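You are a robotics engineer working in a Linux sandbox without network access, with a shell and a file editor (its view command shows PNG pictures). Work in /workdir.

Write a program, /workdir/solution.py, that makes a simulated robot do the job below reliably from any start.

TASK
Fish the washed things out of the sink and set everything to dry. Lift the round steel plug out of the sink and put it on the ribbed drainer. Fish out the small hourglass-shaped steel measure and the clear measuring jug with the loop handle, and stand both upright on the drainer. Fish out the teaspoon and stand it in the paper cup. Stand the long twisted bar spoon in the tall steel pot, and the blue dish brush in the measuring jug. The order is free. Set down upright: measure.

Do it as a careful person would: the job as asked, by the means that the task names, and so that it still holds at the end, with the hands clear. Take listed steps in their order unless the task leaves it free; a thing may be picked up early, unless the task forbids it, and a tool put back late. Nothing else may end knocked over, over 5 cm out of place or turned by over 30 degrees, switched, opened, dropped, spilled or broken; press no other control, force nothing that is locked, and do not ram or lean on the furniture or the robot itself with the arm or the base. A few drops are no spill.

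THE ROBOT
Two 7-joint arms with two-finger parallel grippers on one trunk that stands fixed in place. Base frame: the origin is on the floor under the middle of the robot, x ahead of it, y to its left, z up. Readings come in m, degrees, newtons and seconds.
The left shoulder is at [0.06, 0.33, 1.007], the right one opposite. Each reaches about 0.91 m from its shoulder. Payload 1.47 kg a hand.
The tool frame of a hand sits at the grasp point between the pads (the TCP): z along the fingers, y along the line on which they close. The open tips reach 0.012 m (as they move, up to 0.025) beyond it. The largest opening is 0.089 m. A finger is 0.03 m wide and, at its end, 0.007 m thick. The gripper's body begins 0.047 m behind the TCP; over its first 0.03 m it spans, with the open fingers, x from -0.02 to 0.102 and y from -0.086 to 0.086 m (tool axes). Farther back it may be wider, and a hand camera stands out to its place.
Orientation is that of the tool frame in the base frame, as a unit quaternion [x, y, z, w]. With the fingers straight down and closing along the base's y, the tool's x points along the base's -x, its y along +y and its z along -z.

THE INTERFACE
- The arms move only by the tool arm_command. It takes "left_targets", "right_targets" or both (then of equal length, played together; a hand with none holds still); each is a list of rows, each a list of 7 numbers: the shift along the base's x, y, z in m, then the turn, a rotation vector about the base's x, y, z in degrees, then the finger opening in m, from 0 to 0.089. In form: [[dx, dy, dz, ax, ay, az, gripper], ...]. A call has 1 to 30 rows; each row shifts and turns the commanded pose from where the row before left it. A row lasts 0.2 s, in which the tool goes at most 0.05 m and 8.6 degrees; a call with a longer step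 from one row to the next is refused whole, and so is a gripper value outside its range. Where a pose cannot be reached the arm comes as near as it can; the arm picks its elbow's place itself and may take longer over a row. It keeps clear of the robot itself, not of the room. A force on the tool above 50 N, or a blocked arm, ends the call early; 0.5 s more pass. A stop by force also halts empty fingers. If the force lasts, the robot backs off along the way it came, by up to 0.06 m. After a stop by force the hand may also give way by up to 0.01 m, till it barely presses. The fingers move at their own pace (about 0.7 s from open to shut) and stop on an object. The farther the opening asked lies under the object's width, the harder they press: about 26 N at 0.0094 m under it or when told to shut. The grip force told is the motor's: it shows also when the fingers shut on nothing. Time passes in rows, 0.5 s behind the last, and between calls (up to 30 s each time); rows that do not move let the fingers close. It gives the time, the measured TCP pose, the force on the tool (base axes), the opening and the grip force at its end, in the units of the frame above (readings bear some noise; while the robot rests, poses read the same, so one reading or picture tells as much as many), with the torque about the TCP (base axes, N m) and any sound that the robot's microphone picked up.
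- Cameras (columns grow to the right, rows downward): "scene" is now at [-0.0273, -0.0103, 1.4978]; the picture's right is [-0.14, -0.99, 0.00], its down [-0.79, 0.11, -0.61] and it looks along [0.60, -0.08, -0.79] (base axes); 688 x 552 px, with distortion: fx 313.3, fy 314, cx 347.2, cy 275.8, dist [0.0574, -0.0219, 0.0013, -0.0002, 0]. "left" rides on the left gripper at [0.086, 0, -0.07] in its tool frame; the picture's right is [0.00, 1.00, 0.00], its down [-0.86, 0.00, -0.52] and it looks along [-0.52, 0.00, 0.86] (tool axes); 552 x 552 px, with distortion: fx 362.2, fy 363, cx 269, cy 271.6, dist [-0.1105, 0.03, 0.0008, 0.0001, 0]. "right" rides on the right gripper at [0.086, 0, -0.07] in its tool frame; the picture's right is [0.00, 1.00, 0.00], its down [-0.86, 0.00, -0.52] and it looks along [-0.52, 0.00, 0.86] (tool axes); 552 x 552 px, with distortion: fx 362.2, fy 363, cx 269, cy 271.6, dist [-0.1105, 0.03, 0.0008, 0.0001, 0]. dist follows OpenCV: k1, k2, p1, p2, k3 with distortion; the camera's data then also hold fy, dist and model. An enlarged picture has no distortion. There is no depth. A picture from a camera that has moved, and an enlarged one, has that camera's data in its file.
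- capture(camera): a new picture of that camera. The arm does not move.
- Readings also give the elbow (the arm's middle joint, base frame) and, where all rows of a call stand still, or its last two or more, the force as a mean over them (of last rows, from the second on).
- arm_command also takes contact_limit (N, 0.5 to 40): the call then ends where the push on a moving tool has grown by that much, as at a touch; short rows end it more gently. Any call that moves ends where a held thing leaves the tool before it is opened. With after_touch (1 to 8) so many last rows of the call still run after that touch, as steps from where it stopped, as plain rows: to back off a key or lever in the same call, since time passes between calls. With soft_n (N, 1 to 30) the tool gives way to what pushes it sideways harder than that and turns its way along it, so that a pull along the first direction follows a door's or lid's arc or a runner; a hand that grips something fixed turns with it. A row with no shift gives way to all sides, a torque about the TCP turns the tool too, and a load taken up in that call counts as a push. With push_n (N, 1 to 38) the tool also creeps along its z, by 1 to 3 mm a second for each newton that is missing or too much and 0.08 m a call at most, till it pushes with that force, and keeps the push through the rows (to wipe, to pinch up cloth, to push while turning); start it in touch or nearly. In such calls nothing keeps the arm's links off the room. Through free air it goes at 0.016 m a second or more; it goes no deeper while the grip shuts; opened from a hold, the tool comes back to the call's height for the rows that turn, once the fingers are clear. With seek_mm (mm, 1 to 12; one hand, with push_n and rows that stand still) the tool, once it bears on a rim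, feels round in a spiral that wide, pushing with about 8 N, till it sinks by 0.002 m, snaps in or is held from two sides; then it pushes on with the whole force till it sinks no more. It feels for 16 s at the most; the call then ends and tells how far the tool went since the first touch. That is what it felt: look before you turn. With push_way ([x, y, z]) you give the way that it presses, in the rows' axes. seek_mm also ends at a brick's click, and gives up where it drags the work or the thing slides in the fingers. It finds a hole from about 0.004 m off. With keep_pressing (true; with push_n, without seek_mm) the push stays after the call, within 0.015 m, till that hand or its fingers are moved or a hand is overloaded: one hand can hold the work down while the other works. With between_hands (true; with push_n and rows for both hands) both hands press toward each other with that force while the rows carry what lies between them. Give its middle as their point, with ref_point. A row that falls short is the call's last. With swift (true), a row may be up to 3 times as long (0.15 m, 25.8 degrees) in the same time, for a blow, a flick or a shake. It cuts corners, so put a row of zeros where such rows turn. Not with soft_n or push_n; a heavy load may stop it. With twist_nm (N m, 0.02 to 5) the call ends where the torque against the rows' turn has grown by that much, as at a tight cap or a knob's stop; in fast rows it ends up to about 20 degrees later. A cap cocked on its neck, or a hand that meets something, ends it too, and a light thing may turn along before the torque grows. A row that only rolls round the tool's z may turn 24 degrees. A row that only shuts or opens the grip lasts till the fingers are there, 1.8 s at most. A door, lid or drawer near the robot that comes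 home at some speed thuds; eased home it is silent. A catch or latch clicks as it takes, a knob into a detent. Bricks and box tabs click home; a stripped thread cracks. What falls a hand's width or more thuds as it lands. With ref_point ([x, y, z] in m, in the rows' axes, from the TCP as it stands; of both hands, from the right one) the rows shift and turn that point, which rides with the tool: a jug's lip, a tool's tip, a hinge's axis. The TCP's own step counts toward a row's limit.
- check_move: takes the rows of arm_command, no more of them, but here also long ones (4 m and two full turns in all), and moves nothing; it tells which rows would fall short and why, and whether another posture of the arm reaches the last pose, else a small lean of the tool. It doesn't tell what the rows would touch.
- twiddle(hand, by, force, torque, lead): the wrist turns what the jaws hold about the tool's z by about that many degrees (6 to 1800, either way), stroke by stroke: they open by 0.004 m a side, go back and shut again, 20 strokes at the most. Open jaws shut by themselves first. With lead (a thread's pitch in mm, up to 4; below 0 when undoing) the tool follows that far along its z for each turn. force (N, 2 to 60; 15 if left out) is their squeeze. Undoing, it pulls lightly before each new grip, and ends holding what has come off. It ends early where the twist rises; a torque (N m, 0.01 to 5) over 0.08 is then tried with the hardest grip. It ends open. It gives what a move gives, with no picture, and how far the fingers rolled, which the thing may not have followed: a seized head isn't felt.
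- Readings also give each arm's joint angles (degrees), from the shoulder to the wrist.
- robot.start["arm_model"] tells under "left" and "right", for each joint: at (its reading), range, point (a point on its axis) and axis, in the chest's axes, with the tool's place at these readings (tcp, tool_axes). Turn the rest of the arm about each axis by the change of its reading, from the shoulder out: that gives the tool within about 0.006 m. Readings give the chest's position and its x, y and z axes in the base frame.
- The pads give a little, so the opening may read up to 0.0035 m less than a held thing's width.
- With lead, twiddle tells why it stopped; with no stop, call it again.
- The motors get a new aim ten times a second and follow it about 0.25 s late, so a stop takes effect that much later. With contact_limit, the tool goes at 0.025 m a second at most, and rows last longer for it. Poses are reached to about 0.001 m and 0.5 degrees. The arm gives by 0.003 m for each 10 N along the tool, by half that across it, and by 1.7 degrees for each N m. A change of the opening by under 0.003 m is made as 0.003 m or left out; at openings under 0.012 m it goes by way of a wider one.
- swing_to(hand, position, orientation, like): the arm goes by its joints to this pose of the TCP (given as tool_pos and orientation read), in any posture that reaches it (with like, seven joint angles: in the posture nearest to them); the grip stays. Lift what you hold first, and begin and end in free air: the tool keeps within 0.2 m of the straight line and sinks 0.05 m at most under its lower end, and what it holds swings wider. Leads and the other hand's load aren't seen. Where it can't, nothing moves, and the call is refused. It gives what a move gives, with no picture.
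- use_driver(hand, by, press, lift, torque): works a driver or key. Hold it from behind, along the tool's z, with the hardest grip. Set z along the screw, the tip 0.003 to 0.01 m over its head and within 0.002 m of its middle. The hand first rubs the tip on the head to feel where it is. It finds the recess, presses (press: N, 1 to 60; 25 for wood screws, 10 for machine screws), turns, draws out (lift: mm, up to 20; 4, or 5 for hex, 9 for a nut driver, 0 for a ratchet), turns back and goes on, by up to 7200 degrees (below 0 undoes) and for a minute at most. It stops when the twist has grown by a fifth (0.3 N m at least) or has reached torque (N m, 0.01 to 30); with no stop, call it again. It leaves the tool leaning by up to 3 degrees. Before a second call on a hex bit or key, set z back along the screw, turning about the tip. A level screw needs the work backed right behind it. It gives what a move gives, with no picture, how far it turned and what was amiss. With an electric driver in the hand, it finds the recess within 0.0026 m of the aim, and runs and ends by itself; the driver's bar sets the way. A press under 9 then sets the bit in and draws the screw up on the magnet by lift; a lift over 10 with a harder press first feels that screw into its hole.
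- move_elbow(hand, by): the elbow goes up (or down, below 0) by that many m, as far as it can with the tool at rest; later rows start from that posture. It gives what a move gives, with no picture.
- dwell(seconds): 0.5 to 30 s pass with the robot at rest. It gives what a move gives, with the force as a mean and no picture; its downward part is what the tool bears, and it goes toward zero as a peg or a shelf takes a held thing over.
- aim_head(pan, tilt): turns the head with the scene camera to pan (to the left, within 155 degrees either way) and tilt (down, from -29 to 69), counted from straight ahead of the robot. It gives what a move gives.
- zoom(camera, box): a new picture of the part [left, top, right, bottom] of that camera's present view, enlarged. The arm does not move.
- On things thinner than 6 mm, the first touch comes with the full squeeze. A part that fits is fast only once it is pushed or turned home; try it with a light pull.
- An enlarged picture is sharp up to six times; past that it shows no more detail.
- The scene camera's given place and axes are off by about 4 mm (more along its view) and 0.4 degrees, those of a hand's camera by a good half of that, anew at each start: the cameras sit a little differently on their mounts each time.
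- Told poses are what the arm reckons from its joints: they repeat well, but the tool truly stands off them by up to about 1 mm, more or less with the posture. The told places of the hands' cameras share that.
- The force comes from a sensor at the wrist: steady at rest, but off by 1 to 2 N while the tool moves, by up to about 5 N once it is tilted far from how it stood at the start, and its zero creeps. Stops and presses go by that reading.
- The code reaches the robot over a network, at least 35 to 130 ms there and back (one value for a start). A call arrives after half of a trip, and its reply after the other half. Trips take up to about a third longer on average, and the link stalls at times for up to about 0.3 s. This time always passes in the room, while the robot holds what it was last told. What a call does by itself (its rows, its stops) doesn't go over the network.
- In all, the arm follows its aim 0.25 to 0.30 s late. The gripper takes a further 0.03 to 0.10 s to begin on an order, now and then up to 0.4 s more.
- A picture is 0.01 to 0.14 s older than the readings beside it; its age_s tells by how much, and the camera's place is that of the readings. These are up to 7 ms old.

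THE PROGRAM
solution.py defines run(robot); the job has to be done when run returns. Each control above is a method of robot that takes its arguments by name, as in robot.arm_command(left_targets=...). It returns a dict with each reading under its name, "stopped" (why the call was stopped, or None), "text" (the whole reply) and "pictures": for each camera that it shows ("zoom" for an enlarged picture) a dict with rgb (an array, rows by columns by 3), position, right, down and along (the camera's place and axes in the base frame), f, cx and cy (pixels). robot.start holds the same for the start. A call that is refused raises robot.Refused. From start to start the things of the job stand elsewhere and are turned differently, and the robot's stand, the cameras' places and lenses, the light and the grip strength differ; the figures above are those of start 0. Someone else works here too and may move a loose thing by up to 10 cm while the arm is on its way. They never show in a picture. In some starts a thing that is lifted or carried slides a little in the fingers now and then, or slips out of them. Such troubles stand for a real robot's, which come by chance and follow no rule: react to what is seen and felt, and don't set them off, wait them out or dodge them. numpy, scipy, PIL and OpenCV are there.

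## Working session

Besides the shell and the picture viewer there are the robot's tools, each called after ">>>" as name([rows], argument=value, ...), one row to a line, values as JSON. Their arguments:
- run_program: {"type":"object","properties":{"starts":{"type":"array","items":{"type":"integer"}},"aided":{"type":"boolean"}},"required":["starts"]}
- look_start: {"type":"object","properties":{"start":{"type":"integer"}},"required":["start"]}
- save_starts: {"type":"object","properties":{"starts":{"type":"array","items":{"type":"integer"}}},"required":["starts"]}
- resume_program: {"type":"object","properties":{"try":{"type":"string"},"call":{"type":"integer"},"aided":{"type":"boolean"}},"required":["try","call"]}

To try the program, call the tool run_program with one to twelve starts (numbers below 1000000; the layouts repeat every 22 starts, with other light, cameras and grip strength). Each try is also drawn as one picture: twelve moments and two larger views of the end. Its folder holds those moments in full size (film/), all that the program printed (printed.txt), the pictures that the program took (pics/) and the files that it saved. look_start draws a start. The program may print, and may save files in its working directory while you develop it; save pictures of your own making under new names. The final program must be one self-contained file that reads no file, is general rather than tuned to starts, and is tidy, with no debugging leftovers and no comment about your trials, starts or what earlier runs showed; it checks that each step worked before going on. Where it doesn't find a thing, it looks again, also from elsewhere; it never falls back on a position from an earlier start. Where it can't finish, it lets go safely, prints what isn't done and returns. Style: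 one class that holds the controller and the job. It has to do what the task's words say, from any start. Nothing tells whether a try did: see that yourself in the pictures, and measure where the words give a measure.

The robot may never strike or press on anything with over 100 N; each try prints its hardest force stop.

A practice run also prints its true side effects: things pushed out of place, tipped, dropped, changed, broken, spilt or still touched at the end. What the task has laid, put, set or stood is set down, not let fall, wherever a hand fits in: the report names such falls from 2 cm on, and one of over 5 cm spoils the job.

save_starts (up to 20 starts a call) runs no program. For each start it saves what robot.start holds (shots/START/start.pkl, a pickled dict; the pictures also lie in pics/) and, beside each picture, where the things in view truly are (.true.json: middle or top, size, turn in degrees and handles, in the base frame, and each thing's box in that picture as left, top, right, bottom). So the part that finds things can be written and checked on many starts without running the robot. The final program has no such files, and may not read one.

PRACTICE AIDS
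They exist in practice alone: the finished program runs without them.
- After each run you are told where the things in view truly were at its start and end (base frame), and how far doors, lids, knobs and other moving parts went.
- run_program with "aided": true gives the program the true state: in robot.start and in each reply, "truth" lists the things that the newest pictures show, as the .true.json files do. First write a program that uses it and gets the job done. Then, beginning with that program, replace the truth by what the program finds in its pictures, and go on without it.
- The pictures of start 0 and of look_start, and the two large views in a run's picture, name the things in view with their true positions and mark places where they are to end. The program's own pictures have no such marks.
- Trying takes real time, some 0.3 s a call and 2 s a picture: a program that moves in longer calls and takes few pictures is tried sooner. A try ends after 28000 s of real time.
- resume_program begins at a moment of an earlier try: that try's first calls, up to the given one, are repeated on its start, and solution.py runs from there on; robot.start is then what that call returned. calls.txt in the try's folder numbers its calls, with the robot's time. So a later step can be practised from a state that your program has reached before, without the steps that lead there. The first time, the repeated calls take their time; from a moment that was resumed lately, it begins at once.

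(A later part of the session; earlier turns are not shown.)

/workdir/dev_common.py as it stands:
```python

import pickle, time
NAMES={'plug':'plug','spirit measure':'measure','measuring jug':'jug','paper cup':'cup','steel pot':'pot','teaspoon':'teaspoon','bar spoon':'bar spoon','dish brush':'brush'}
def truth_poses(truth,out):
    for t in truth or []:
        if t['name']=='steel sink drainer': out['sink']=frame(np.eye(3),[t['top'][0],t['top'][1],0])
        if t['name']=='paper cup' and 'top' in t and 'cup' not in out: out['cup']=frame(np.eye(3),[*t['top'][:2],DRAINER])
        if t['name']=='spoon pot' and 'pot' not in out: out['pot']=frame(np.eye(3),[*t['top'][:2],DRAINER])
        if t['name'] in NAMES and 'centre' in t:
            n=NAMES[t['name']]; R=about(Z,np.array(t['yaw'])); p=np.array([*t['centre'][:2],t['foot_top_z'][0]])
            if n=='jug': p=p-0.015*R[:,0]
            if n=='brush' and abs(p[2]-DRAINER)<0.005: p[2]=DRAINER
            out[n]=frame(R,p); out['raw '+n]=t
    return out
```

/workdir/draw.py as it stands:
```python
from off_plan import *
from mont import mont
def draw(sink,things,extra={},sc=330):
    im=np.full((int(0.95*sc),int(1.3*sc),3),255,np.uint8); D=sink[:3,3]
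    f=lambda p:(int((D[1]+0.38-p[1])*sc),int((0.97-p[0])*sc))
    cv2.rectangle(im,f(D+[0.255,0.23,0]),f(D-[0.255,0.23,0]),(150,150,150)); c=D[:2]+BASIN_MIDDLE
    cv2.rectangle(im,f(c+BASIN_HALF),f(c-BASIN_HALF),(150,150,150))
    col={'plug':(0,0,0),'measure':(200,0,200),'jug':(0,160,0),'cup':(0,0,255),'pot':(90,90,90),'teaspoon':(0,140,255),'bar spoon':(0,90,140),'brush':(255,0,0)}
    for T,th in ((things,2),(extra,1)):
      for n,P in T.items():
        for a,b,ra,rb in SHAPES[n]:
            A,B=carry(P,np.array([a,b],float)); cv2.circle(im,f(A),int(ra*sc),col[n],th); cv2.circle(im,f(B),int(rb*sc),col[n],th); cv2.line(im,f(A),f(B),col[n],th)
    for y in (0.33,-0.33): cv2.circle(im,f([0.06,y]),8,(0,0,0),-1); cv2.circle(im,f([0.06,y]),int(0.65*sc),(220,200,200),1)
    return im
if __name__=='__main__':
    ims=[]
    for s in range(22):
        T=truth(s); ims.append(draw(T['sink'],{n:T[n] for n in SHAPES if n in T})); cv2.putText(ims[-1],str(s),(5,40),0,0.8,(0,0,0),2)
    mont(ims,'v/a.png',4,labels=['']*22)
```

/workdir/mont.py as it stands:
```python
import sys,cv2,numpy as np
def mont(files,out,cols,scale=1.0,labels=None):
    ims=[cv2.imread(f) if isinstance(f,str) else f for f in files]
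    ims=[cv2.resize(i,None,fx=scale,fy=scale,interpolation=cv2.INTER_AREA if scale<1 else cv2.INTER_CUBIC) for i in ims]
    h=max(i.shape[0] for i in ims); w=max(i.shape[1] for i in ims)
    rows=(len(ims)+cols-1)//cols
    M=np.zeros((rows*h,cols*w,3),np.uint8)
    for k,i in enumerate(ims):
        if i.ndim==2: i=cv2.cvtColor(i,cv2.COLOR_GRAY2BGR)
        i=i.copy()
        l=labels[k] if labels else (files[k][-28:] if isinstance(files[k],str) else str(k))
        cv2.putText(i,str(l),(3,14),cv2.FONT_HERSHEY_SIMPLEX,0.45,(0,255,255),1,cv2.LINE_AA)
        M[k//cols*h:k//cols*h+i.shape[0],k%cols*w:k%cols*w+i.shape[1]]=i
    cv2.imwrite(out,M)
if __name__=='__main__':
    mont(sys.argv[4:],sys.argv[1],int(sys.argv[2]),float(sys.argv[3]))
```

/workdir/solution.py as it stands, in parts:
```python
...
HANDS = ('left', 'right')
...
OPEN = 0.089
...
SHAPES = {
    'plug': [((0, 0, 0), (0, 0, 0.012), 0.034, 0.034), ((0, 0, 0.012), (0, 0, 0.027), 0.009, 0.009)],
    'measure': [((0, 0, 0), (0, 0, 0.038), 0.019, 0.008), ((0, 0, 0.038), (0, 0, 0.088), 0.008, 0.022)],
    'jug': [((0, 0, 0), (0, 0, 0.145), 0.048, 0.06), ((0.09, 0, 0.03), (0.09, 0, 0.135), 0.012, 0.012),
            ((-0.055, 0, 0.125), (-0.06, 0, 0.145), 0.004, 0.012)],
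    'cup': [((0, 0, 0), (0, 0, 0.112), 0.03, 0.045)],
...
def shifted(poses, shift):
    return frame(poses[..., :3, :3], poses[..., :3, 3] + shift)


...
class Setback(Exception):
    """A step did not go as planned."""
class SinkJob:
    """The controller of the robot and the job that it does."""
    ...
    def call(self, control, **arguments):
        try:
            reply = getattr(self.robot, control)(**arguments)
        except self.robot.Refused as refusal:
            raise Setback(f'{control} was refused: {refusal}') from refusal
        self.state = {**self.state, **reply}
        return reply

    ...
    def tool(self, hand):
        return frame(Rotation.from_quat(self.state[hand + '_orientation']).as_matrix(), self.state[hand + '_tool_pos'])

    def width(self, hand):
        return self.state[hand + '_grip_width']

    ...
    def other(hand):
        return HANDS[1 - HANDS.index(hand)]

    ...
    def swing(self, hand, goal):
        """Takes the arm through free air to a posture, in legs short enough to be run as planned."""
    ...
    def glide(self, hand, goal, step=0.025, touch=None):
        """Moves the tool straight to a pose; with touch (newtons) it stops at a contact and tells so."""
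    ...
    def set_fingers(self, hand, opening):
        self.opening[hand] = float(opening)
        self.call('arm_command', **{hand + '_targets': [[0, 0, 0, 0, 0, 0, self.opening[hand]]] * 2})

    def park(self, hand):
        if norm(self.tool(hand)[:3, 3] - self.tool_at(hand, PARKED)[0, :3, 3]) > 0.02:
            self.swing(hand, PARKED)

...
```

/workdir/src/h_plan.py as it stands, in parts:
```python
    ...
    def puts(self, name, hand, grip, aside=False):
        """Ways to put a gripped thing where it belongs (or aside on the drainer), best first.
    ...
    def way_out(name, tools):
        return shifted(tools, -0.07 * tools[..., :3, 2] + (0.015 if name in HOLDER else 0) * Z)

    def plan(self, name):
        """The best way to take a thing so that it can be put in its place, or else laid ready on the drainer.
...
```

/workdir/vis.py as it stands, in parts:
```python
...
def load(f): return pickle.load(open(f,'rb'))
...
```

View /workdir/v/a.png

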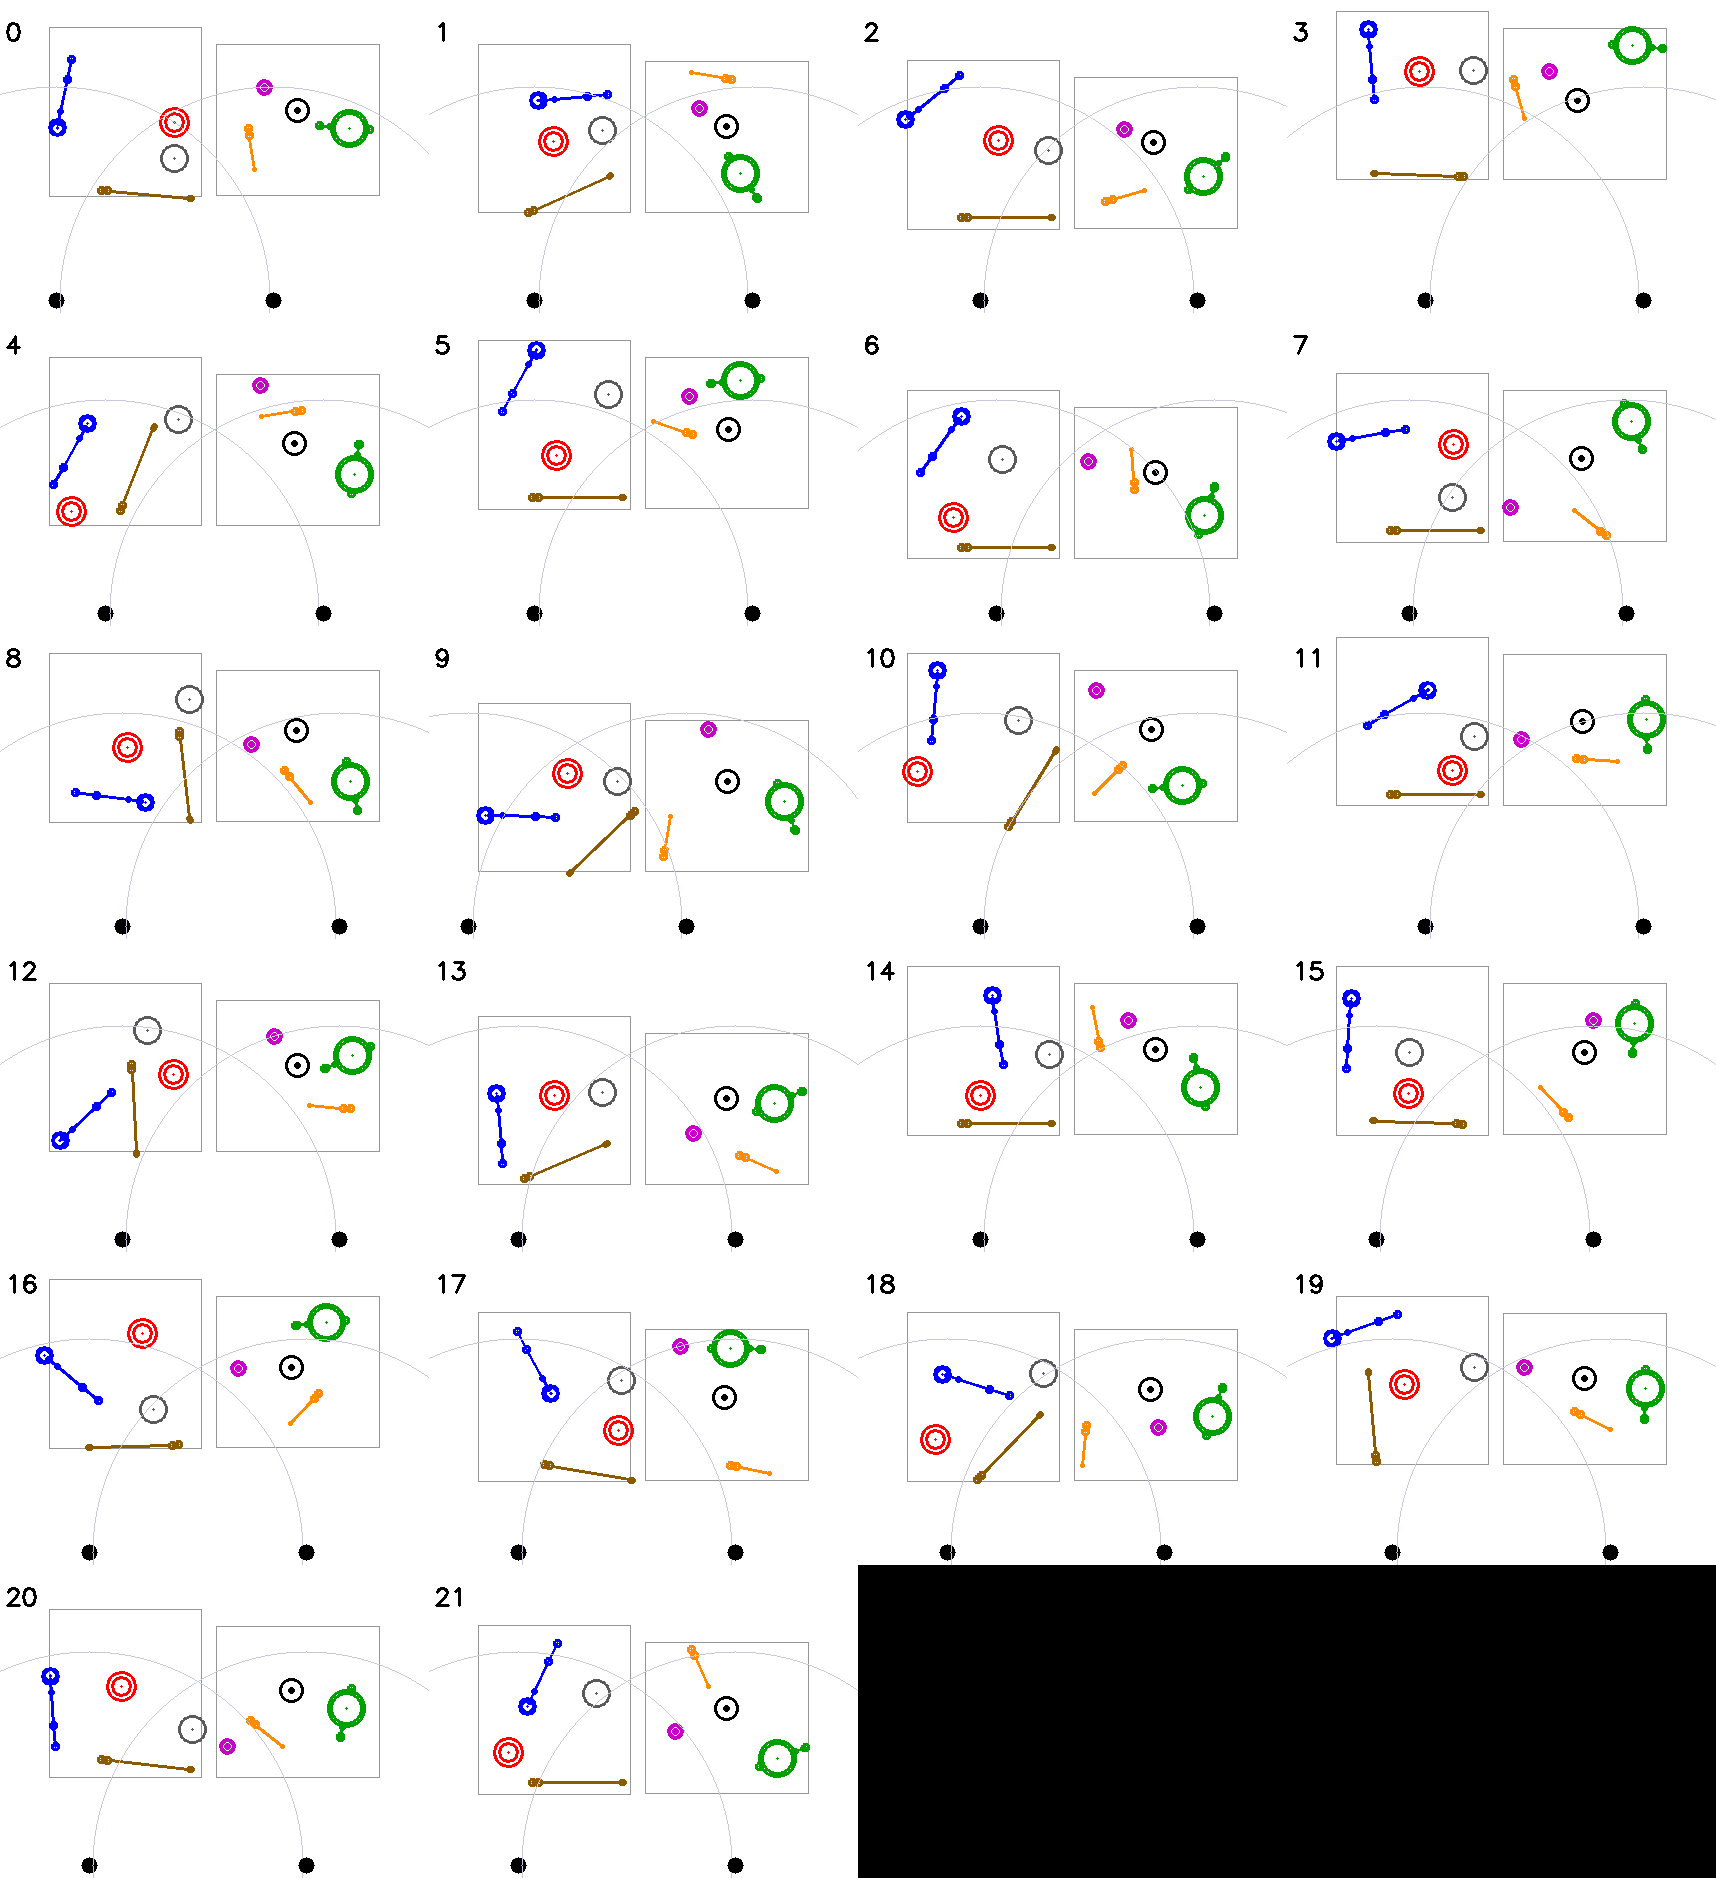

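```bash
cd /workdir
cat > src/j_job.py <<'E'

    # ---------------------------------------------------------------- handling

    def feel_down(self, hand, goal, beyond):
        """Goes to just over a pose, then down till it touches, at most so far beyond; tells if it touched."""
        if self.glide(hand, shifted(goal, 0.006 * Z), step=0.005, touch=5):
            return True
        return self.glide(hand, shifted(goal, -beyond * Z), step=0.001, touch=3)

    def ease_off(self, hand, free):
        """Rises till the tool bears no more than it did in free air."""
        pressed = self.state[hand + '_ft_force'][2] - free
        self.glide(hand, shifted(self.tool(hand), (0.0007 + 0.0003 * max(pressed, 0)) * Z))

    def take(self, name, hand, before, grip):
        if self.opening[hand] != APPROACH_OPENING[name]:
            self.set_fingers(hand, APPROACH_OPENING[name])
        self.swing(hand, before)
        goal = self.things[name] @ grip
        free = self.state[hand + '_ft_force'][2]
        self.glide(hand, shifted(goal, -0.035 * goal[:3, 2]), step=0.015)
        if name in ('teaspoon', 'bar spoon'):
            t = self.feel_down(hand, goal, 0.004)
            print(name, 'touch', t, (self.tool(hand) - goal)[:3, 3], self.state[hand + '_ft_force'], self.state['stopped'])
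            self.ease_off(hand, free)
            print('  eased', (self.tool(hand) - goal)[:3, 3], self.state[hand + '_ft_force'])
        else:
            self.glide(hand, goal, step=0.005, touch=5)
        self.set_fingers(hand, 0)
        print(name, 'width', self.width(hand), self.state[hand + '_grasp_force'], self.state[hand + '_ft_force'], self.state[hand + '_moment'], 'free', free)
        self.load[hand] = name, np.linalg.inv(self.tool(hand)) @ self.things[name]
        self.glide(hand, shifted(self.tool(hand), 0.05 * Z), step=0.01)
        self.call('dwell', seconds=0.5)
        print('  lifted', self.width(hand), self.state[hand + '_ft_force'], self.state[hand + '_moment'])

    def put(self, name, hand, aside):
        grip = np.linalg.inv(self.load[hand][1])
        options = self.puts(name, hand, grip, aside)
        if not options:
            raise Setback(f'no place for the {name}')
        _, above, hover, pose = options[0]
        self.swing(hand, above)
        self.dev('above', name, hand)
        free = self.state[hand + '_ft_force'][2]
        goal = pose @ grip
        self.glide(hand, shifted(goal, 0.2 * (hover - pose)[:3, 3]), step=0.01)
        t = self.feel_down(hand, goal, 0.006)
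        print(name, 'put touch', t, (self.tool(hand) - goal)[:3, 3], self.state[hand + '_ft_force'], self.state['stopped'])
        if t:
            self.ease_off(hand, free)
        self.dev('down', name, hand)
        self.things[name] = self.tool(hand) @ self.load[hand][1]
        self.load[hand] = None
        self.set_fingers(hand, min(OPEN, GRIP_WIDTH[name] + 0.018))
        self.glide(hand, self.way_out(name, self.tool(hand)), step=0.01)
        self.dev('out', name, hand)
E
cat > e5.py <<'E'
def run(robot):
    np.set_printoptions(precision=4,suppress=True,linewidth=160)
    j=SinkJob(robot); T=truth_poses(robot.start['truth'],{})
    for h in HANDS: j.park(h)
    r=j.call('capture',camera='scene'); truth_poses(r['truth'],T)
    j.sink=T['sink']; j.things={n:T[n] for n in SHAPES if n in T}
    def dev(tag,name,hand):
        P=j.tool(hand)@j.load[hand][1] if j.load[hand] else j.things[name]
        pic=j.call('capture',camera='scene'); N=truth_poses(pic['truth'],{}); pic=pic['pictures']['scene']
        c=P[:3,3]; v=c-pic['position']; u=pic['cx']+pic['f']*(v@pic['right'])/(v@pic['along']); w=pic['cy']+pic['f']*(v@pic['down'])/(v@pic['along'])
        try: truth_poses(j.call('zoom',camera='scene',box=[int(max(0,u-70)),int(max(0,w-60)),int(min(687,u+70)),int(min(551,w+60))])['truth'],N)
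        except Setback as e: print(e)
        t=N.get('raw '+name); print('   ',tag,name,'expect',P[:3,3],P[:3,0],'true',t and (t['centre'],t['yaw'],t['tilt'],t['foot_top_z'],t.get('handles')))
    j.dev=dev
    for name in ORDER:
        for k in range(2):
            try:
                hand,before,grip,aside=j.plan(name); print('==',name,hand,aside,j.state['time_s'])
                j.park(j.other(hand)); j.take(name,hand,before,grip); j.put(name,hand,aside)
                if not aside: j.done.add(name); break
            except Setback as e:
                print('SETBACK',name,e); return
    for h in HANDS: j.park(h)
E
cat src/[a-j]_*.py dev_common.py e5.py > solution.py
```

```text
(no output)
```

>>> run_program(starts=[2], aided=true)

```text
start 2: the program ran to its end; ended at 45 s after 22 calls; force stops 0; side effects: jug is still touched; picture: runs/007_start2/film.png
truly, at the start (base frame, m): plug middle [0.538, -0.195, 0.63], turned -94.0 degrees; steel sink drainer top [0.531, 0.32, 0.895], turned -90.0 degrees; spirit measure middle [0.579, -0.107, 0.661], turned -137.0 degrees; bar spoon middle [0.31, 0.25, 0.899], turned 90.0 degrees; teaspoon middle [0.376, -0.106, 0.624], turned 106.0 degrees; paper cup top [0.544, 0.274, 0.9], turned 89.0 degrees; measuring jug middle [0.444, -0.357, 0.689], turned -49.0 degrees; dish brush middle [0.67, 0.478, 0.915], turned 129.0 degrees; jug top [0.434, -0.346, 0.621], turned -49.0 degrees; steel pot middle [0.513, 0.124, 0.96], turned 59.0 degrees; paper cup middle [0.544, 0.274, 0.951], turned 89.0 degrees; steel sink hot tap head middle [0.796, -0.113, 1.073], turned to 0.0 degrees (shut 0.0, open 85.0)
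truly, at the end (base frame, m): plug middle [0.538, -0.195, 0.63], turned -94.0 degrees; steel sink drainer top [0.531, 0.32, 0.895], turned -90.0 degrees; spirit measure middle [0.579, -0.107, 0.661], turned -137.0 degrees; bar spoon middle [0.31, 0.25, 0.899], turned 90.0 degrees; teaspoon middle [0.376, -0.106, 0.624], turned 106.0 degrees; paper cup top [0.544, 0.274, 0.9], turned 89.0 degrees; measuring jug middle [0.441, 0.456, 0.968], turned 154.0 degrees; dish brush middle [0.67, 0.478, 0.915], turned 129.0 degrees; jug top [0.455, 0.45, 0.9], turned 154.0 degrees; paper cup middle [0.544, 0.274, 0.951], turned 89.0 degrees; steel pot middle [0.513, 0.124, 0.96], turned 59.0 degrees; washing-up liquid middle [0.55, 0.8, 0.962], turned -100.0 degrees
truly, parts that move: steel sink hot tap head turns from 0 (shut) to 85 (open) degrees: 0 at the start, 0 to 0 on the way, 0 at the end; steel sink cold tap head turns from 0 (shut) to 85 (open) degrees: 0 at the start, 0 to 0 on the way, 0 at the end
== jug left False 8.0
jug width 0.0064 22.7 [0.0, 0.1, 0.0] [0.05, -0.05, -0.02] free 0.1
  lifted 0.0064 [0.1, -0.1, -1.7] [0.05, -0.06, -0.02]
    above jug expect [0.4558 0.4455 0.9553] [-0.8672  0.4979  0.0003] true ([0.442, 0.457, 1.029], 154.0, 1, [0.955, 1.103], [[0.369, 0.492, 1.036]])
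SETBACK jug the left arm stopped: stopped in row 10 (left hand): the force on the tool changed by as much as was asked; the commanded pose now lies on the row's line, as far along as the tool got
```

```bash
cd /workdir; ls; wc -l src/*; cat src/a_head.py src/b_shapes.py src/c_helpers.py src/d_derived.py
```

```text
base.py
dev_common.py
draw.py
e1.py
e2.py
e3.py
e4.py
e5.py
kin.py
lst.py
mont.py
off_plan.py
pics
runs
shots
solution.py
src
start0
t1.py
t2.py
t3.py
v
vis.py
   45 src/a_head.py
   26 src/b_shapes.py
  118 src/c_helpers.py
    3 src/d_derived.py
  296 src/e_motion.py
   51 src/f_look.py
  180 src/h_plan.py
   56 src/j_job.py
  775 total
"""Fish the washed things out of the sink and set everything to dry.

The things are found by matching the edges of simple shape models in pictures from
several places. Grips, set-down places and arm paths are planned against a clearance
model of the robot, the sink and the things. Every step is checked by eye and by touch.
"""
import cv2
import numpy as np
from scipy.spatial.transform import Rotation

HANDS = ('left', 'right')
X, Y, Z = np.eye(3)
OPEN = 0.089

# The sink unit, in its own frame: the origin lies under the middle of the drainer.
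FLOOR, DRAINER, DECK = 0.617, 0.895, 0.906
BASIN_MIDDLE, BASIN_HALF = np.array([-0.025, -0.523]), np.array([0.229, 0.247])
DRAINER_HALF = np.array([0.255, 0.23])
FRONT, BACK = -0.308, 0.295
TAP = [((0.265, 0, 0.9), (0.265, 0, 1.06), 0.025, 0.025), ((0.265, 0, 1.06), (0.265, 0, 1.095), 0.04, 0.04),
       ((0.265, 0, 1.02), (0.145, 0, 1.02), 0.022, 0.022), ((0.157, 0, 0.975), (0.157, 0, 1.02), 0.015, 0.015)]
TAPS = [(np.add(a, (0, y, 0)), np.add(b, (0, y, 0)), ra, rb) for y in (-0.433, -0.613) for a, b, ra, rb in TAP]

# Balls that cover the right arm with all joints at zero: link, place from the shoulder, radius.
ARM_BALLS = np.array([
    (0, 0, 0, -0.2, 0.065), (0, 0, 0, -0.1, 0.06), (0, 0, 0, 0, 0.06),
    (1, 0, 0.05, 0, 0.06), (1, 0, 0.04, 0.06, 0.06), (1, 0, 0.02, 0.12, 0.06),
    (2, 0, 0, 0.18, 0.058), (2, 0.026, 0.02, 0.24, 0.06), (2, 0.052, 0.03, 0.293, 0.058),
    (3, 0.052, -0.06, 0.293, 0.058), (3, -0.01, -0.02, 0.33, 0.058), (3, -0.025, 0, 0.38, 0.05),
    (3, -0.025, 0, 0.42, 0.048), (3, -0.025, 0, 0.46, 0.048),
    (4, -0.025, -0.008, 0.495, 0.046), (4, -0.025, -0.035, 0.535, 0.045), (4, -0.025, -0.048, 0.585, 0.043),
    (4, -0.025, -0.052, 0.636, 0.044),
    (5, -0.025, 0, 0.636, 0.046), (5, -0.025, 0.038, 0.636, 0.046), (5, -0.063, 0.015, 0.645, 0.048),
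    (5, -0.101, 0, 0.625, 0.046), (5, -0.101, 0, 0.66, 0.043), (5, -0.101, 0, 0.695, 0.043)])
# Balls that cover the gripper's body and its camera, in the tool frame: place, radius.
BODY_BALLS = np.array(
    [(0, 0, -0.165, 0.041), (0, 0.045, -0.165, 0.014), (0, -0.045, -0.165, 0.014),
     (0.093, 0, -0.082, 0.02), (0.068, 0, -0.1, 0.011), (0.048, 0, -0.114, 0.011)]
    + [(0, y * s, z, r) for s in (-1, 1) for y, z, r in
       ((0.011, -0.063, 0.023), (0.034, -0.061, 0.021), (0.024, -0.09, 0.031), (0.012, -0.125, 0.038))]
    + [(-0.043, y, z, 0.016) for y in (-0.01, 0.01) for z in (-0.089, -0.108)])
HEAD_BALLS = np.array([(-0.07, 0, 1.5, 0.11)] + [(-0.1, 0, z, 0.05) for z in np.arange(0.8, 1.45, 0.08)])
CAMERA_PLACE = np.array([0.086, 0, -0.07])
CAMERA_AXES = np.array([[0, 1, 0], [-0.8556, 0, -0.5176], [-0.5176, 0, 0.8556]]).T
PARKED = np.radians([-35, -30, 0, 85, 0, 110, 0])

# The things as cut cones (two ends, two radii). Each stands or lies on z = 0; x points to its bowl, head or handle.
SHAPES = {
    'plug': [((0, 0, 0), (0, 0, 0.011), 0.034, 0.034), ((0, 0, 0.011), (0, 0, 0.027), 0.009, 0.009)],
    'measure': [((0, 0, 0), (0, 0, 0.036), 0.0185, 0.009), ((0, 0, 0.036), (0, 0, 0.088), 0.009, 0.0213)],
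    'jug': [((0, 0, 0), (0, 0, 0.145), 0.048, 0.057), ((0.092, 0, 0.035), (0.09, 0, 0.122), 0.011, 0.011),
            ((0.06, 0, 0.125), (0.085, 0, 0.125), 0.009, 0.009), ((-0.052, 0, 0.115), (-0.06, 0, 0.138), 0.004, 0.01)],
    'cup': [((0, 0, 0), (0, 0, 0.112), 0.03, 0.044)],
    'pot': [((0, 0, 0), (0, 0, 0.13), 0.041, 0.041)],
    'teaspoon': [((-0.066, 0, 0.002), (0.025, 0, 0.011), 0.0045, 0.003),
                 ((0.037, 0, 0.008), (0.057, 0, 0.008), 0.012, 0.012)],
    'bar spoon': [((-0.128, 0, 0.0035), (0.11, 0, 0.0035), 0.003, 0.003),
                  ((0.118, 0, 0.0035), (0.135, 0, 0.0035), 0.011, 0.011),
                  ((-0.138, 0, 0.0035), (-0.132, 0, 0.0035), 0.008, 0.008)],
    'brush': [((-0.112, 0, 0.007), (-0.05, 0, 0.013), 0.01, 0.011), ((-0.05, 0, 0.013), (0.05, 0, 0.032), 0.011, 0.008),
              ((0.05, 0, 0.032), (0.085, 0, 0.031), 0.008, 0.009), ((0.1, 0, 0), (0.101, 0, 0.035), 0.025, 0.021)],
}
HOLLOWS = {'jug': [((0, 0, 0.004), (0, 0, 0.29), 0.045, 0.0635)],
           'cup': [((0, 0, 0.005), (0, 0, 0.224), 0.029, 0.054)],
           'pot': [((0, 0, 0.004), (0, 0, 0.26), 0.039, 0.039)]}
HOLDER = {'teaspoon': 'cup', 'bar spoon': 'pot', 'brush': 'jug'}
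ORDER = ('jug', 'measure', 'plug', 'teaspoon', 'brush', 'bar spoon')
# Where along its x a long thing may be gripped, and how wide the fingers open for it.
HANDLES = {'teaspoon': (-0.045, -0.035), 'bar spoon': (-0.045, -0.07), 'brush': (-0.07, -0.085)}
APPROACH_OPENING = {'jug': 0.04, 'measure': 0.075, 'plug': 0.05, 'teaspoon': 0.032, 'bar spoon': 0.032, 'brush': 0.05}
GRIP_WIDTH = {'jug': 0.003, 'measure': 0.042, 'plug': 0.018, 'teaspoon': 0.008, 'bar spoon': 0.005, 'brush': 0.022}


def turn(vector):
    """Rotation matrices for rotation vectors of any leading shape."""
    vector = np.asarray(vector, float)
    return Rotation.from_rotvec(vector.reshape(-1, 3)).as_matrix().reshape(vector.shape[:-1] + (3, 3))


def about(axis, degrees):
    return turn(np.radians(degrees)[..., None] * axis)


def frame(axes=np.eye(3), place=np.zeros(3)):
    """Poses as 4 x 4 matrices."""
    axes, place = np.asarray(axes, float), np.asarray(place, float)
    out = np.zeros(np.broadcast_shapes(axes.shape[:-2], place.shape[:-1]) + (4, 4))
    out[..., :3, :3], out[..., :3, 3], out[..., 3, 3] = axes, place, 1
    return out


def shifted(poses, shift):
    return frame(poses[..., :3, :3], poses[..., :3, 3] + shift)


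def carry(poses, points):
    """Points (m, 3) as placed by each of the poses: (..., m, 3)."""
    return points @ np.swapaxes(poses[..., :3, :3], -1, -2) + poses[..., None, :3, 3]


def gap(start, end):
    """Shifts and rotation vectors that lead from poses to poses."""
    swing = end[..., :3, :3] @ np.swapaxes(start[..., :3, :3], -1, -2)
    spin = Rotation.from_quat(quaternions(swing.reshape(-1, 3, 3))).as_rotvec()
    return end[..., :3, 3] - start[..., :3, 3], spin.reshape(swing.shape[:-1])


def quaternions(m):
    """Unnormalised quaternions of rotation matrices, cheaper than scipy's checked conversion."""
    trace = np.trace(m, axis1=1, axis2=2)
    k = np.empty((len(m), 4, 4))
    k[:, :3, :3] = m + m.transpose(0, 2, 1) + (1 - trace)[:, None, None] * np.eye(3)
    k[:, 3, :3] = k[:, :3, 3] = m[:, [2, 0, 1], [1, 2, 0]] - m[:, [1, 2, 0], [2, 0, 1]]
    k[:, 3, 3] = 1 + trace
    return k[np.arange(len(m)), np.argmax(np.diagonal(k, axis1=1, axis2=2), 1)]


def norm(v):
    return np.sqrt(np.einsum('...i,...i', v, v))


def unit(v):
    return v / np.maximum(norm(v), 1e-9)[..., None]


def grid(*ranges):
    """All combinations of the values, as one flat array per range."""
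    return [g.ravel() for g in np.meshgrid(*ranges, indexing='ij')]


def corner(a, b):
    """Signed distance to the region where both signed distances are negative."""
    return np.hypot(np.maximum(a, 0), np.maximum(b, 0)) + np.minimum(np.maximum(a, b), 0)


def outside_box(xy, half, rounding):
    return corner(np.abs(xy[..., 0]) - half[0] + rounding, np.abs(xy[..., 1]) - half[1] + rounding) - rounding


def cone_distance(points, cones):
    """Signed distance from points to solid cut cones, each given by its two ends and their radii."""
    best = np.full(points.shape[:-1], np.inf)
    for a, b, ra, rb in cones:
        axis = np.subtract(b, a)
        length, offset = norm(axis), points - a
        along = offset @ (axis / length)
        radial = np.sqrt(np.maximum(np.einsum('...i,...i', offset, offset) - along ** 2, 0))
        radius = ra + (rb - ra) * np.clip(along / length, 0, 1)
        best = np.minimum(best, corner(radial - radius, np.abs(along - length / 2) - length / 2))
    return best


def ring(axis, count):
    """Unit vectors all round an axis."""
    u = unit(np.cross(axis, X if abs(axis[0]) < 0.7 else Z))
    angle = np.linspace(0, 2 * np.pi, count, endpoint=False)[:, None]
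    return np.cos(angle) * u + np.sin(angle) * np.cross(axis, u)


def cone_balls(cones):
    """Balls (place, radius) that cover cones: a chain for a thin one, hoops for a wide one."""
    balls = []
    for a, b, ra, rb in cones:
        axis = np.subtract(b, a)
        for t in np.linspace(0, 1, 2 + int(norm(axis) / 0.03)):
            middle, radius = a + t * axis, ra + t * (rb - ra)
            if max(ra, rb) < 0.016:
                balls.append((*middle, radius))
            else:
                balls += [(*p, 0.003) for p in middle + (radius - 0.003) * ring(unit(axis), 6 + int(radius / 0.012))]
    return np.array(balls)


def finger_reach(opening):
    """How far the finger tips stand beyond the TCP."""
    return np.sqrt(0.0547 ** 2 - (opening / 2 - 0.0085) ** 2) - 0.0292


def finger_balls(opening):
    tip, half = finger_reach(opening), opening / 2
    pads = [(x, half + r, tip - back, r) for x in (-0.01, 0.01) for back, r in ((0.005, 0.005), (0.018, 0.008))]
    links = [(0, half + 0.011, tip - 0.042, 0.015), (0, 0.043 + 0.72 * half, -0.045 - 0.5 * half, 0.013)]
    return np.array([(x, y * s, z, r) for x, y, z, r in pads + links for s in (-1, 1)])


def ball_gaps(a, ra, b, rb):
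    """Least gap between two sets of balls, for each entry of the leading axis."""
    square = (a * a).sum(-1)[..., :, None] + (b * b).sum(-1)[..., None, :] - 2 * a @ np.swapaxes(b, -1, -2)
    return (np.sqrt(np.maximum(square, 0)) - ra[:, None] - rb).min((-1, -2))


BALLS = {name: cone_balls(cones) for name, cones in SHAPES.items()}
```

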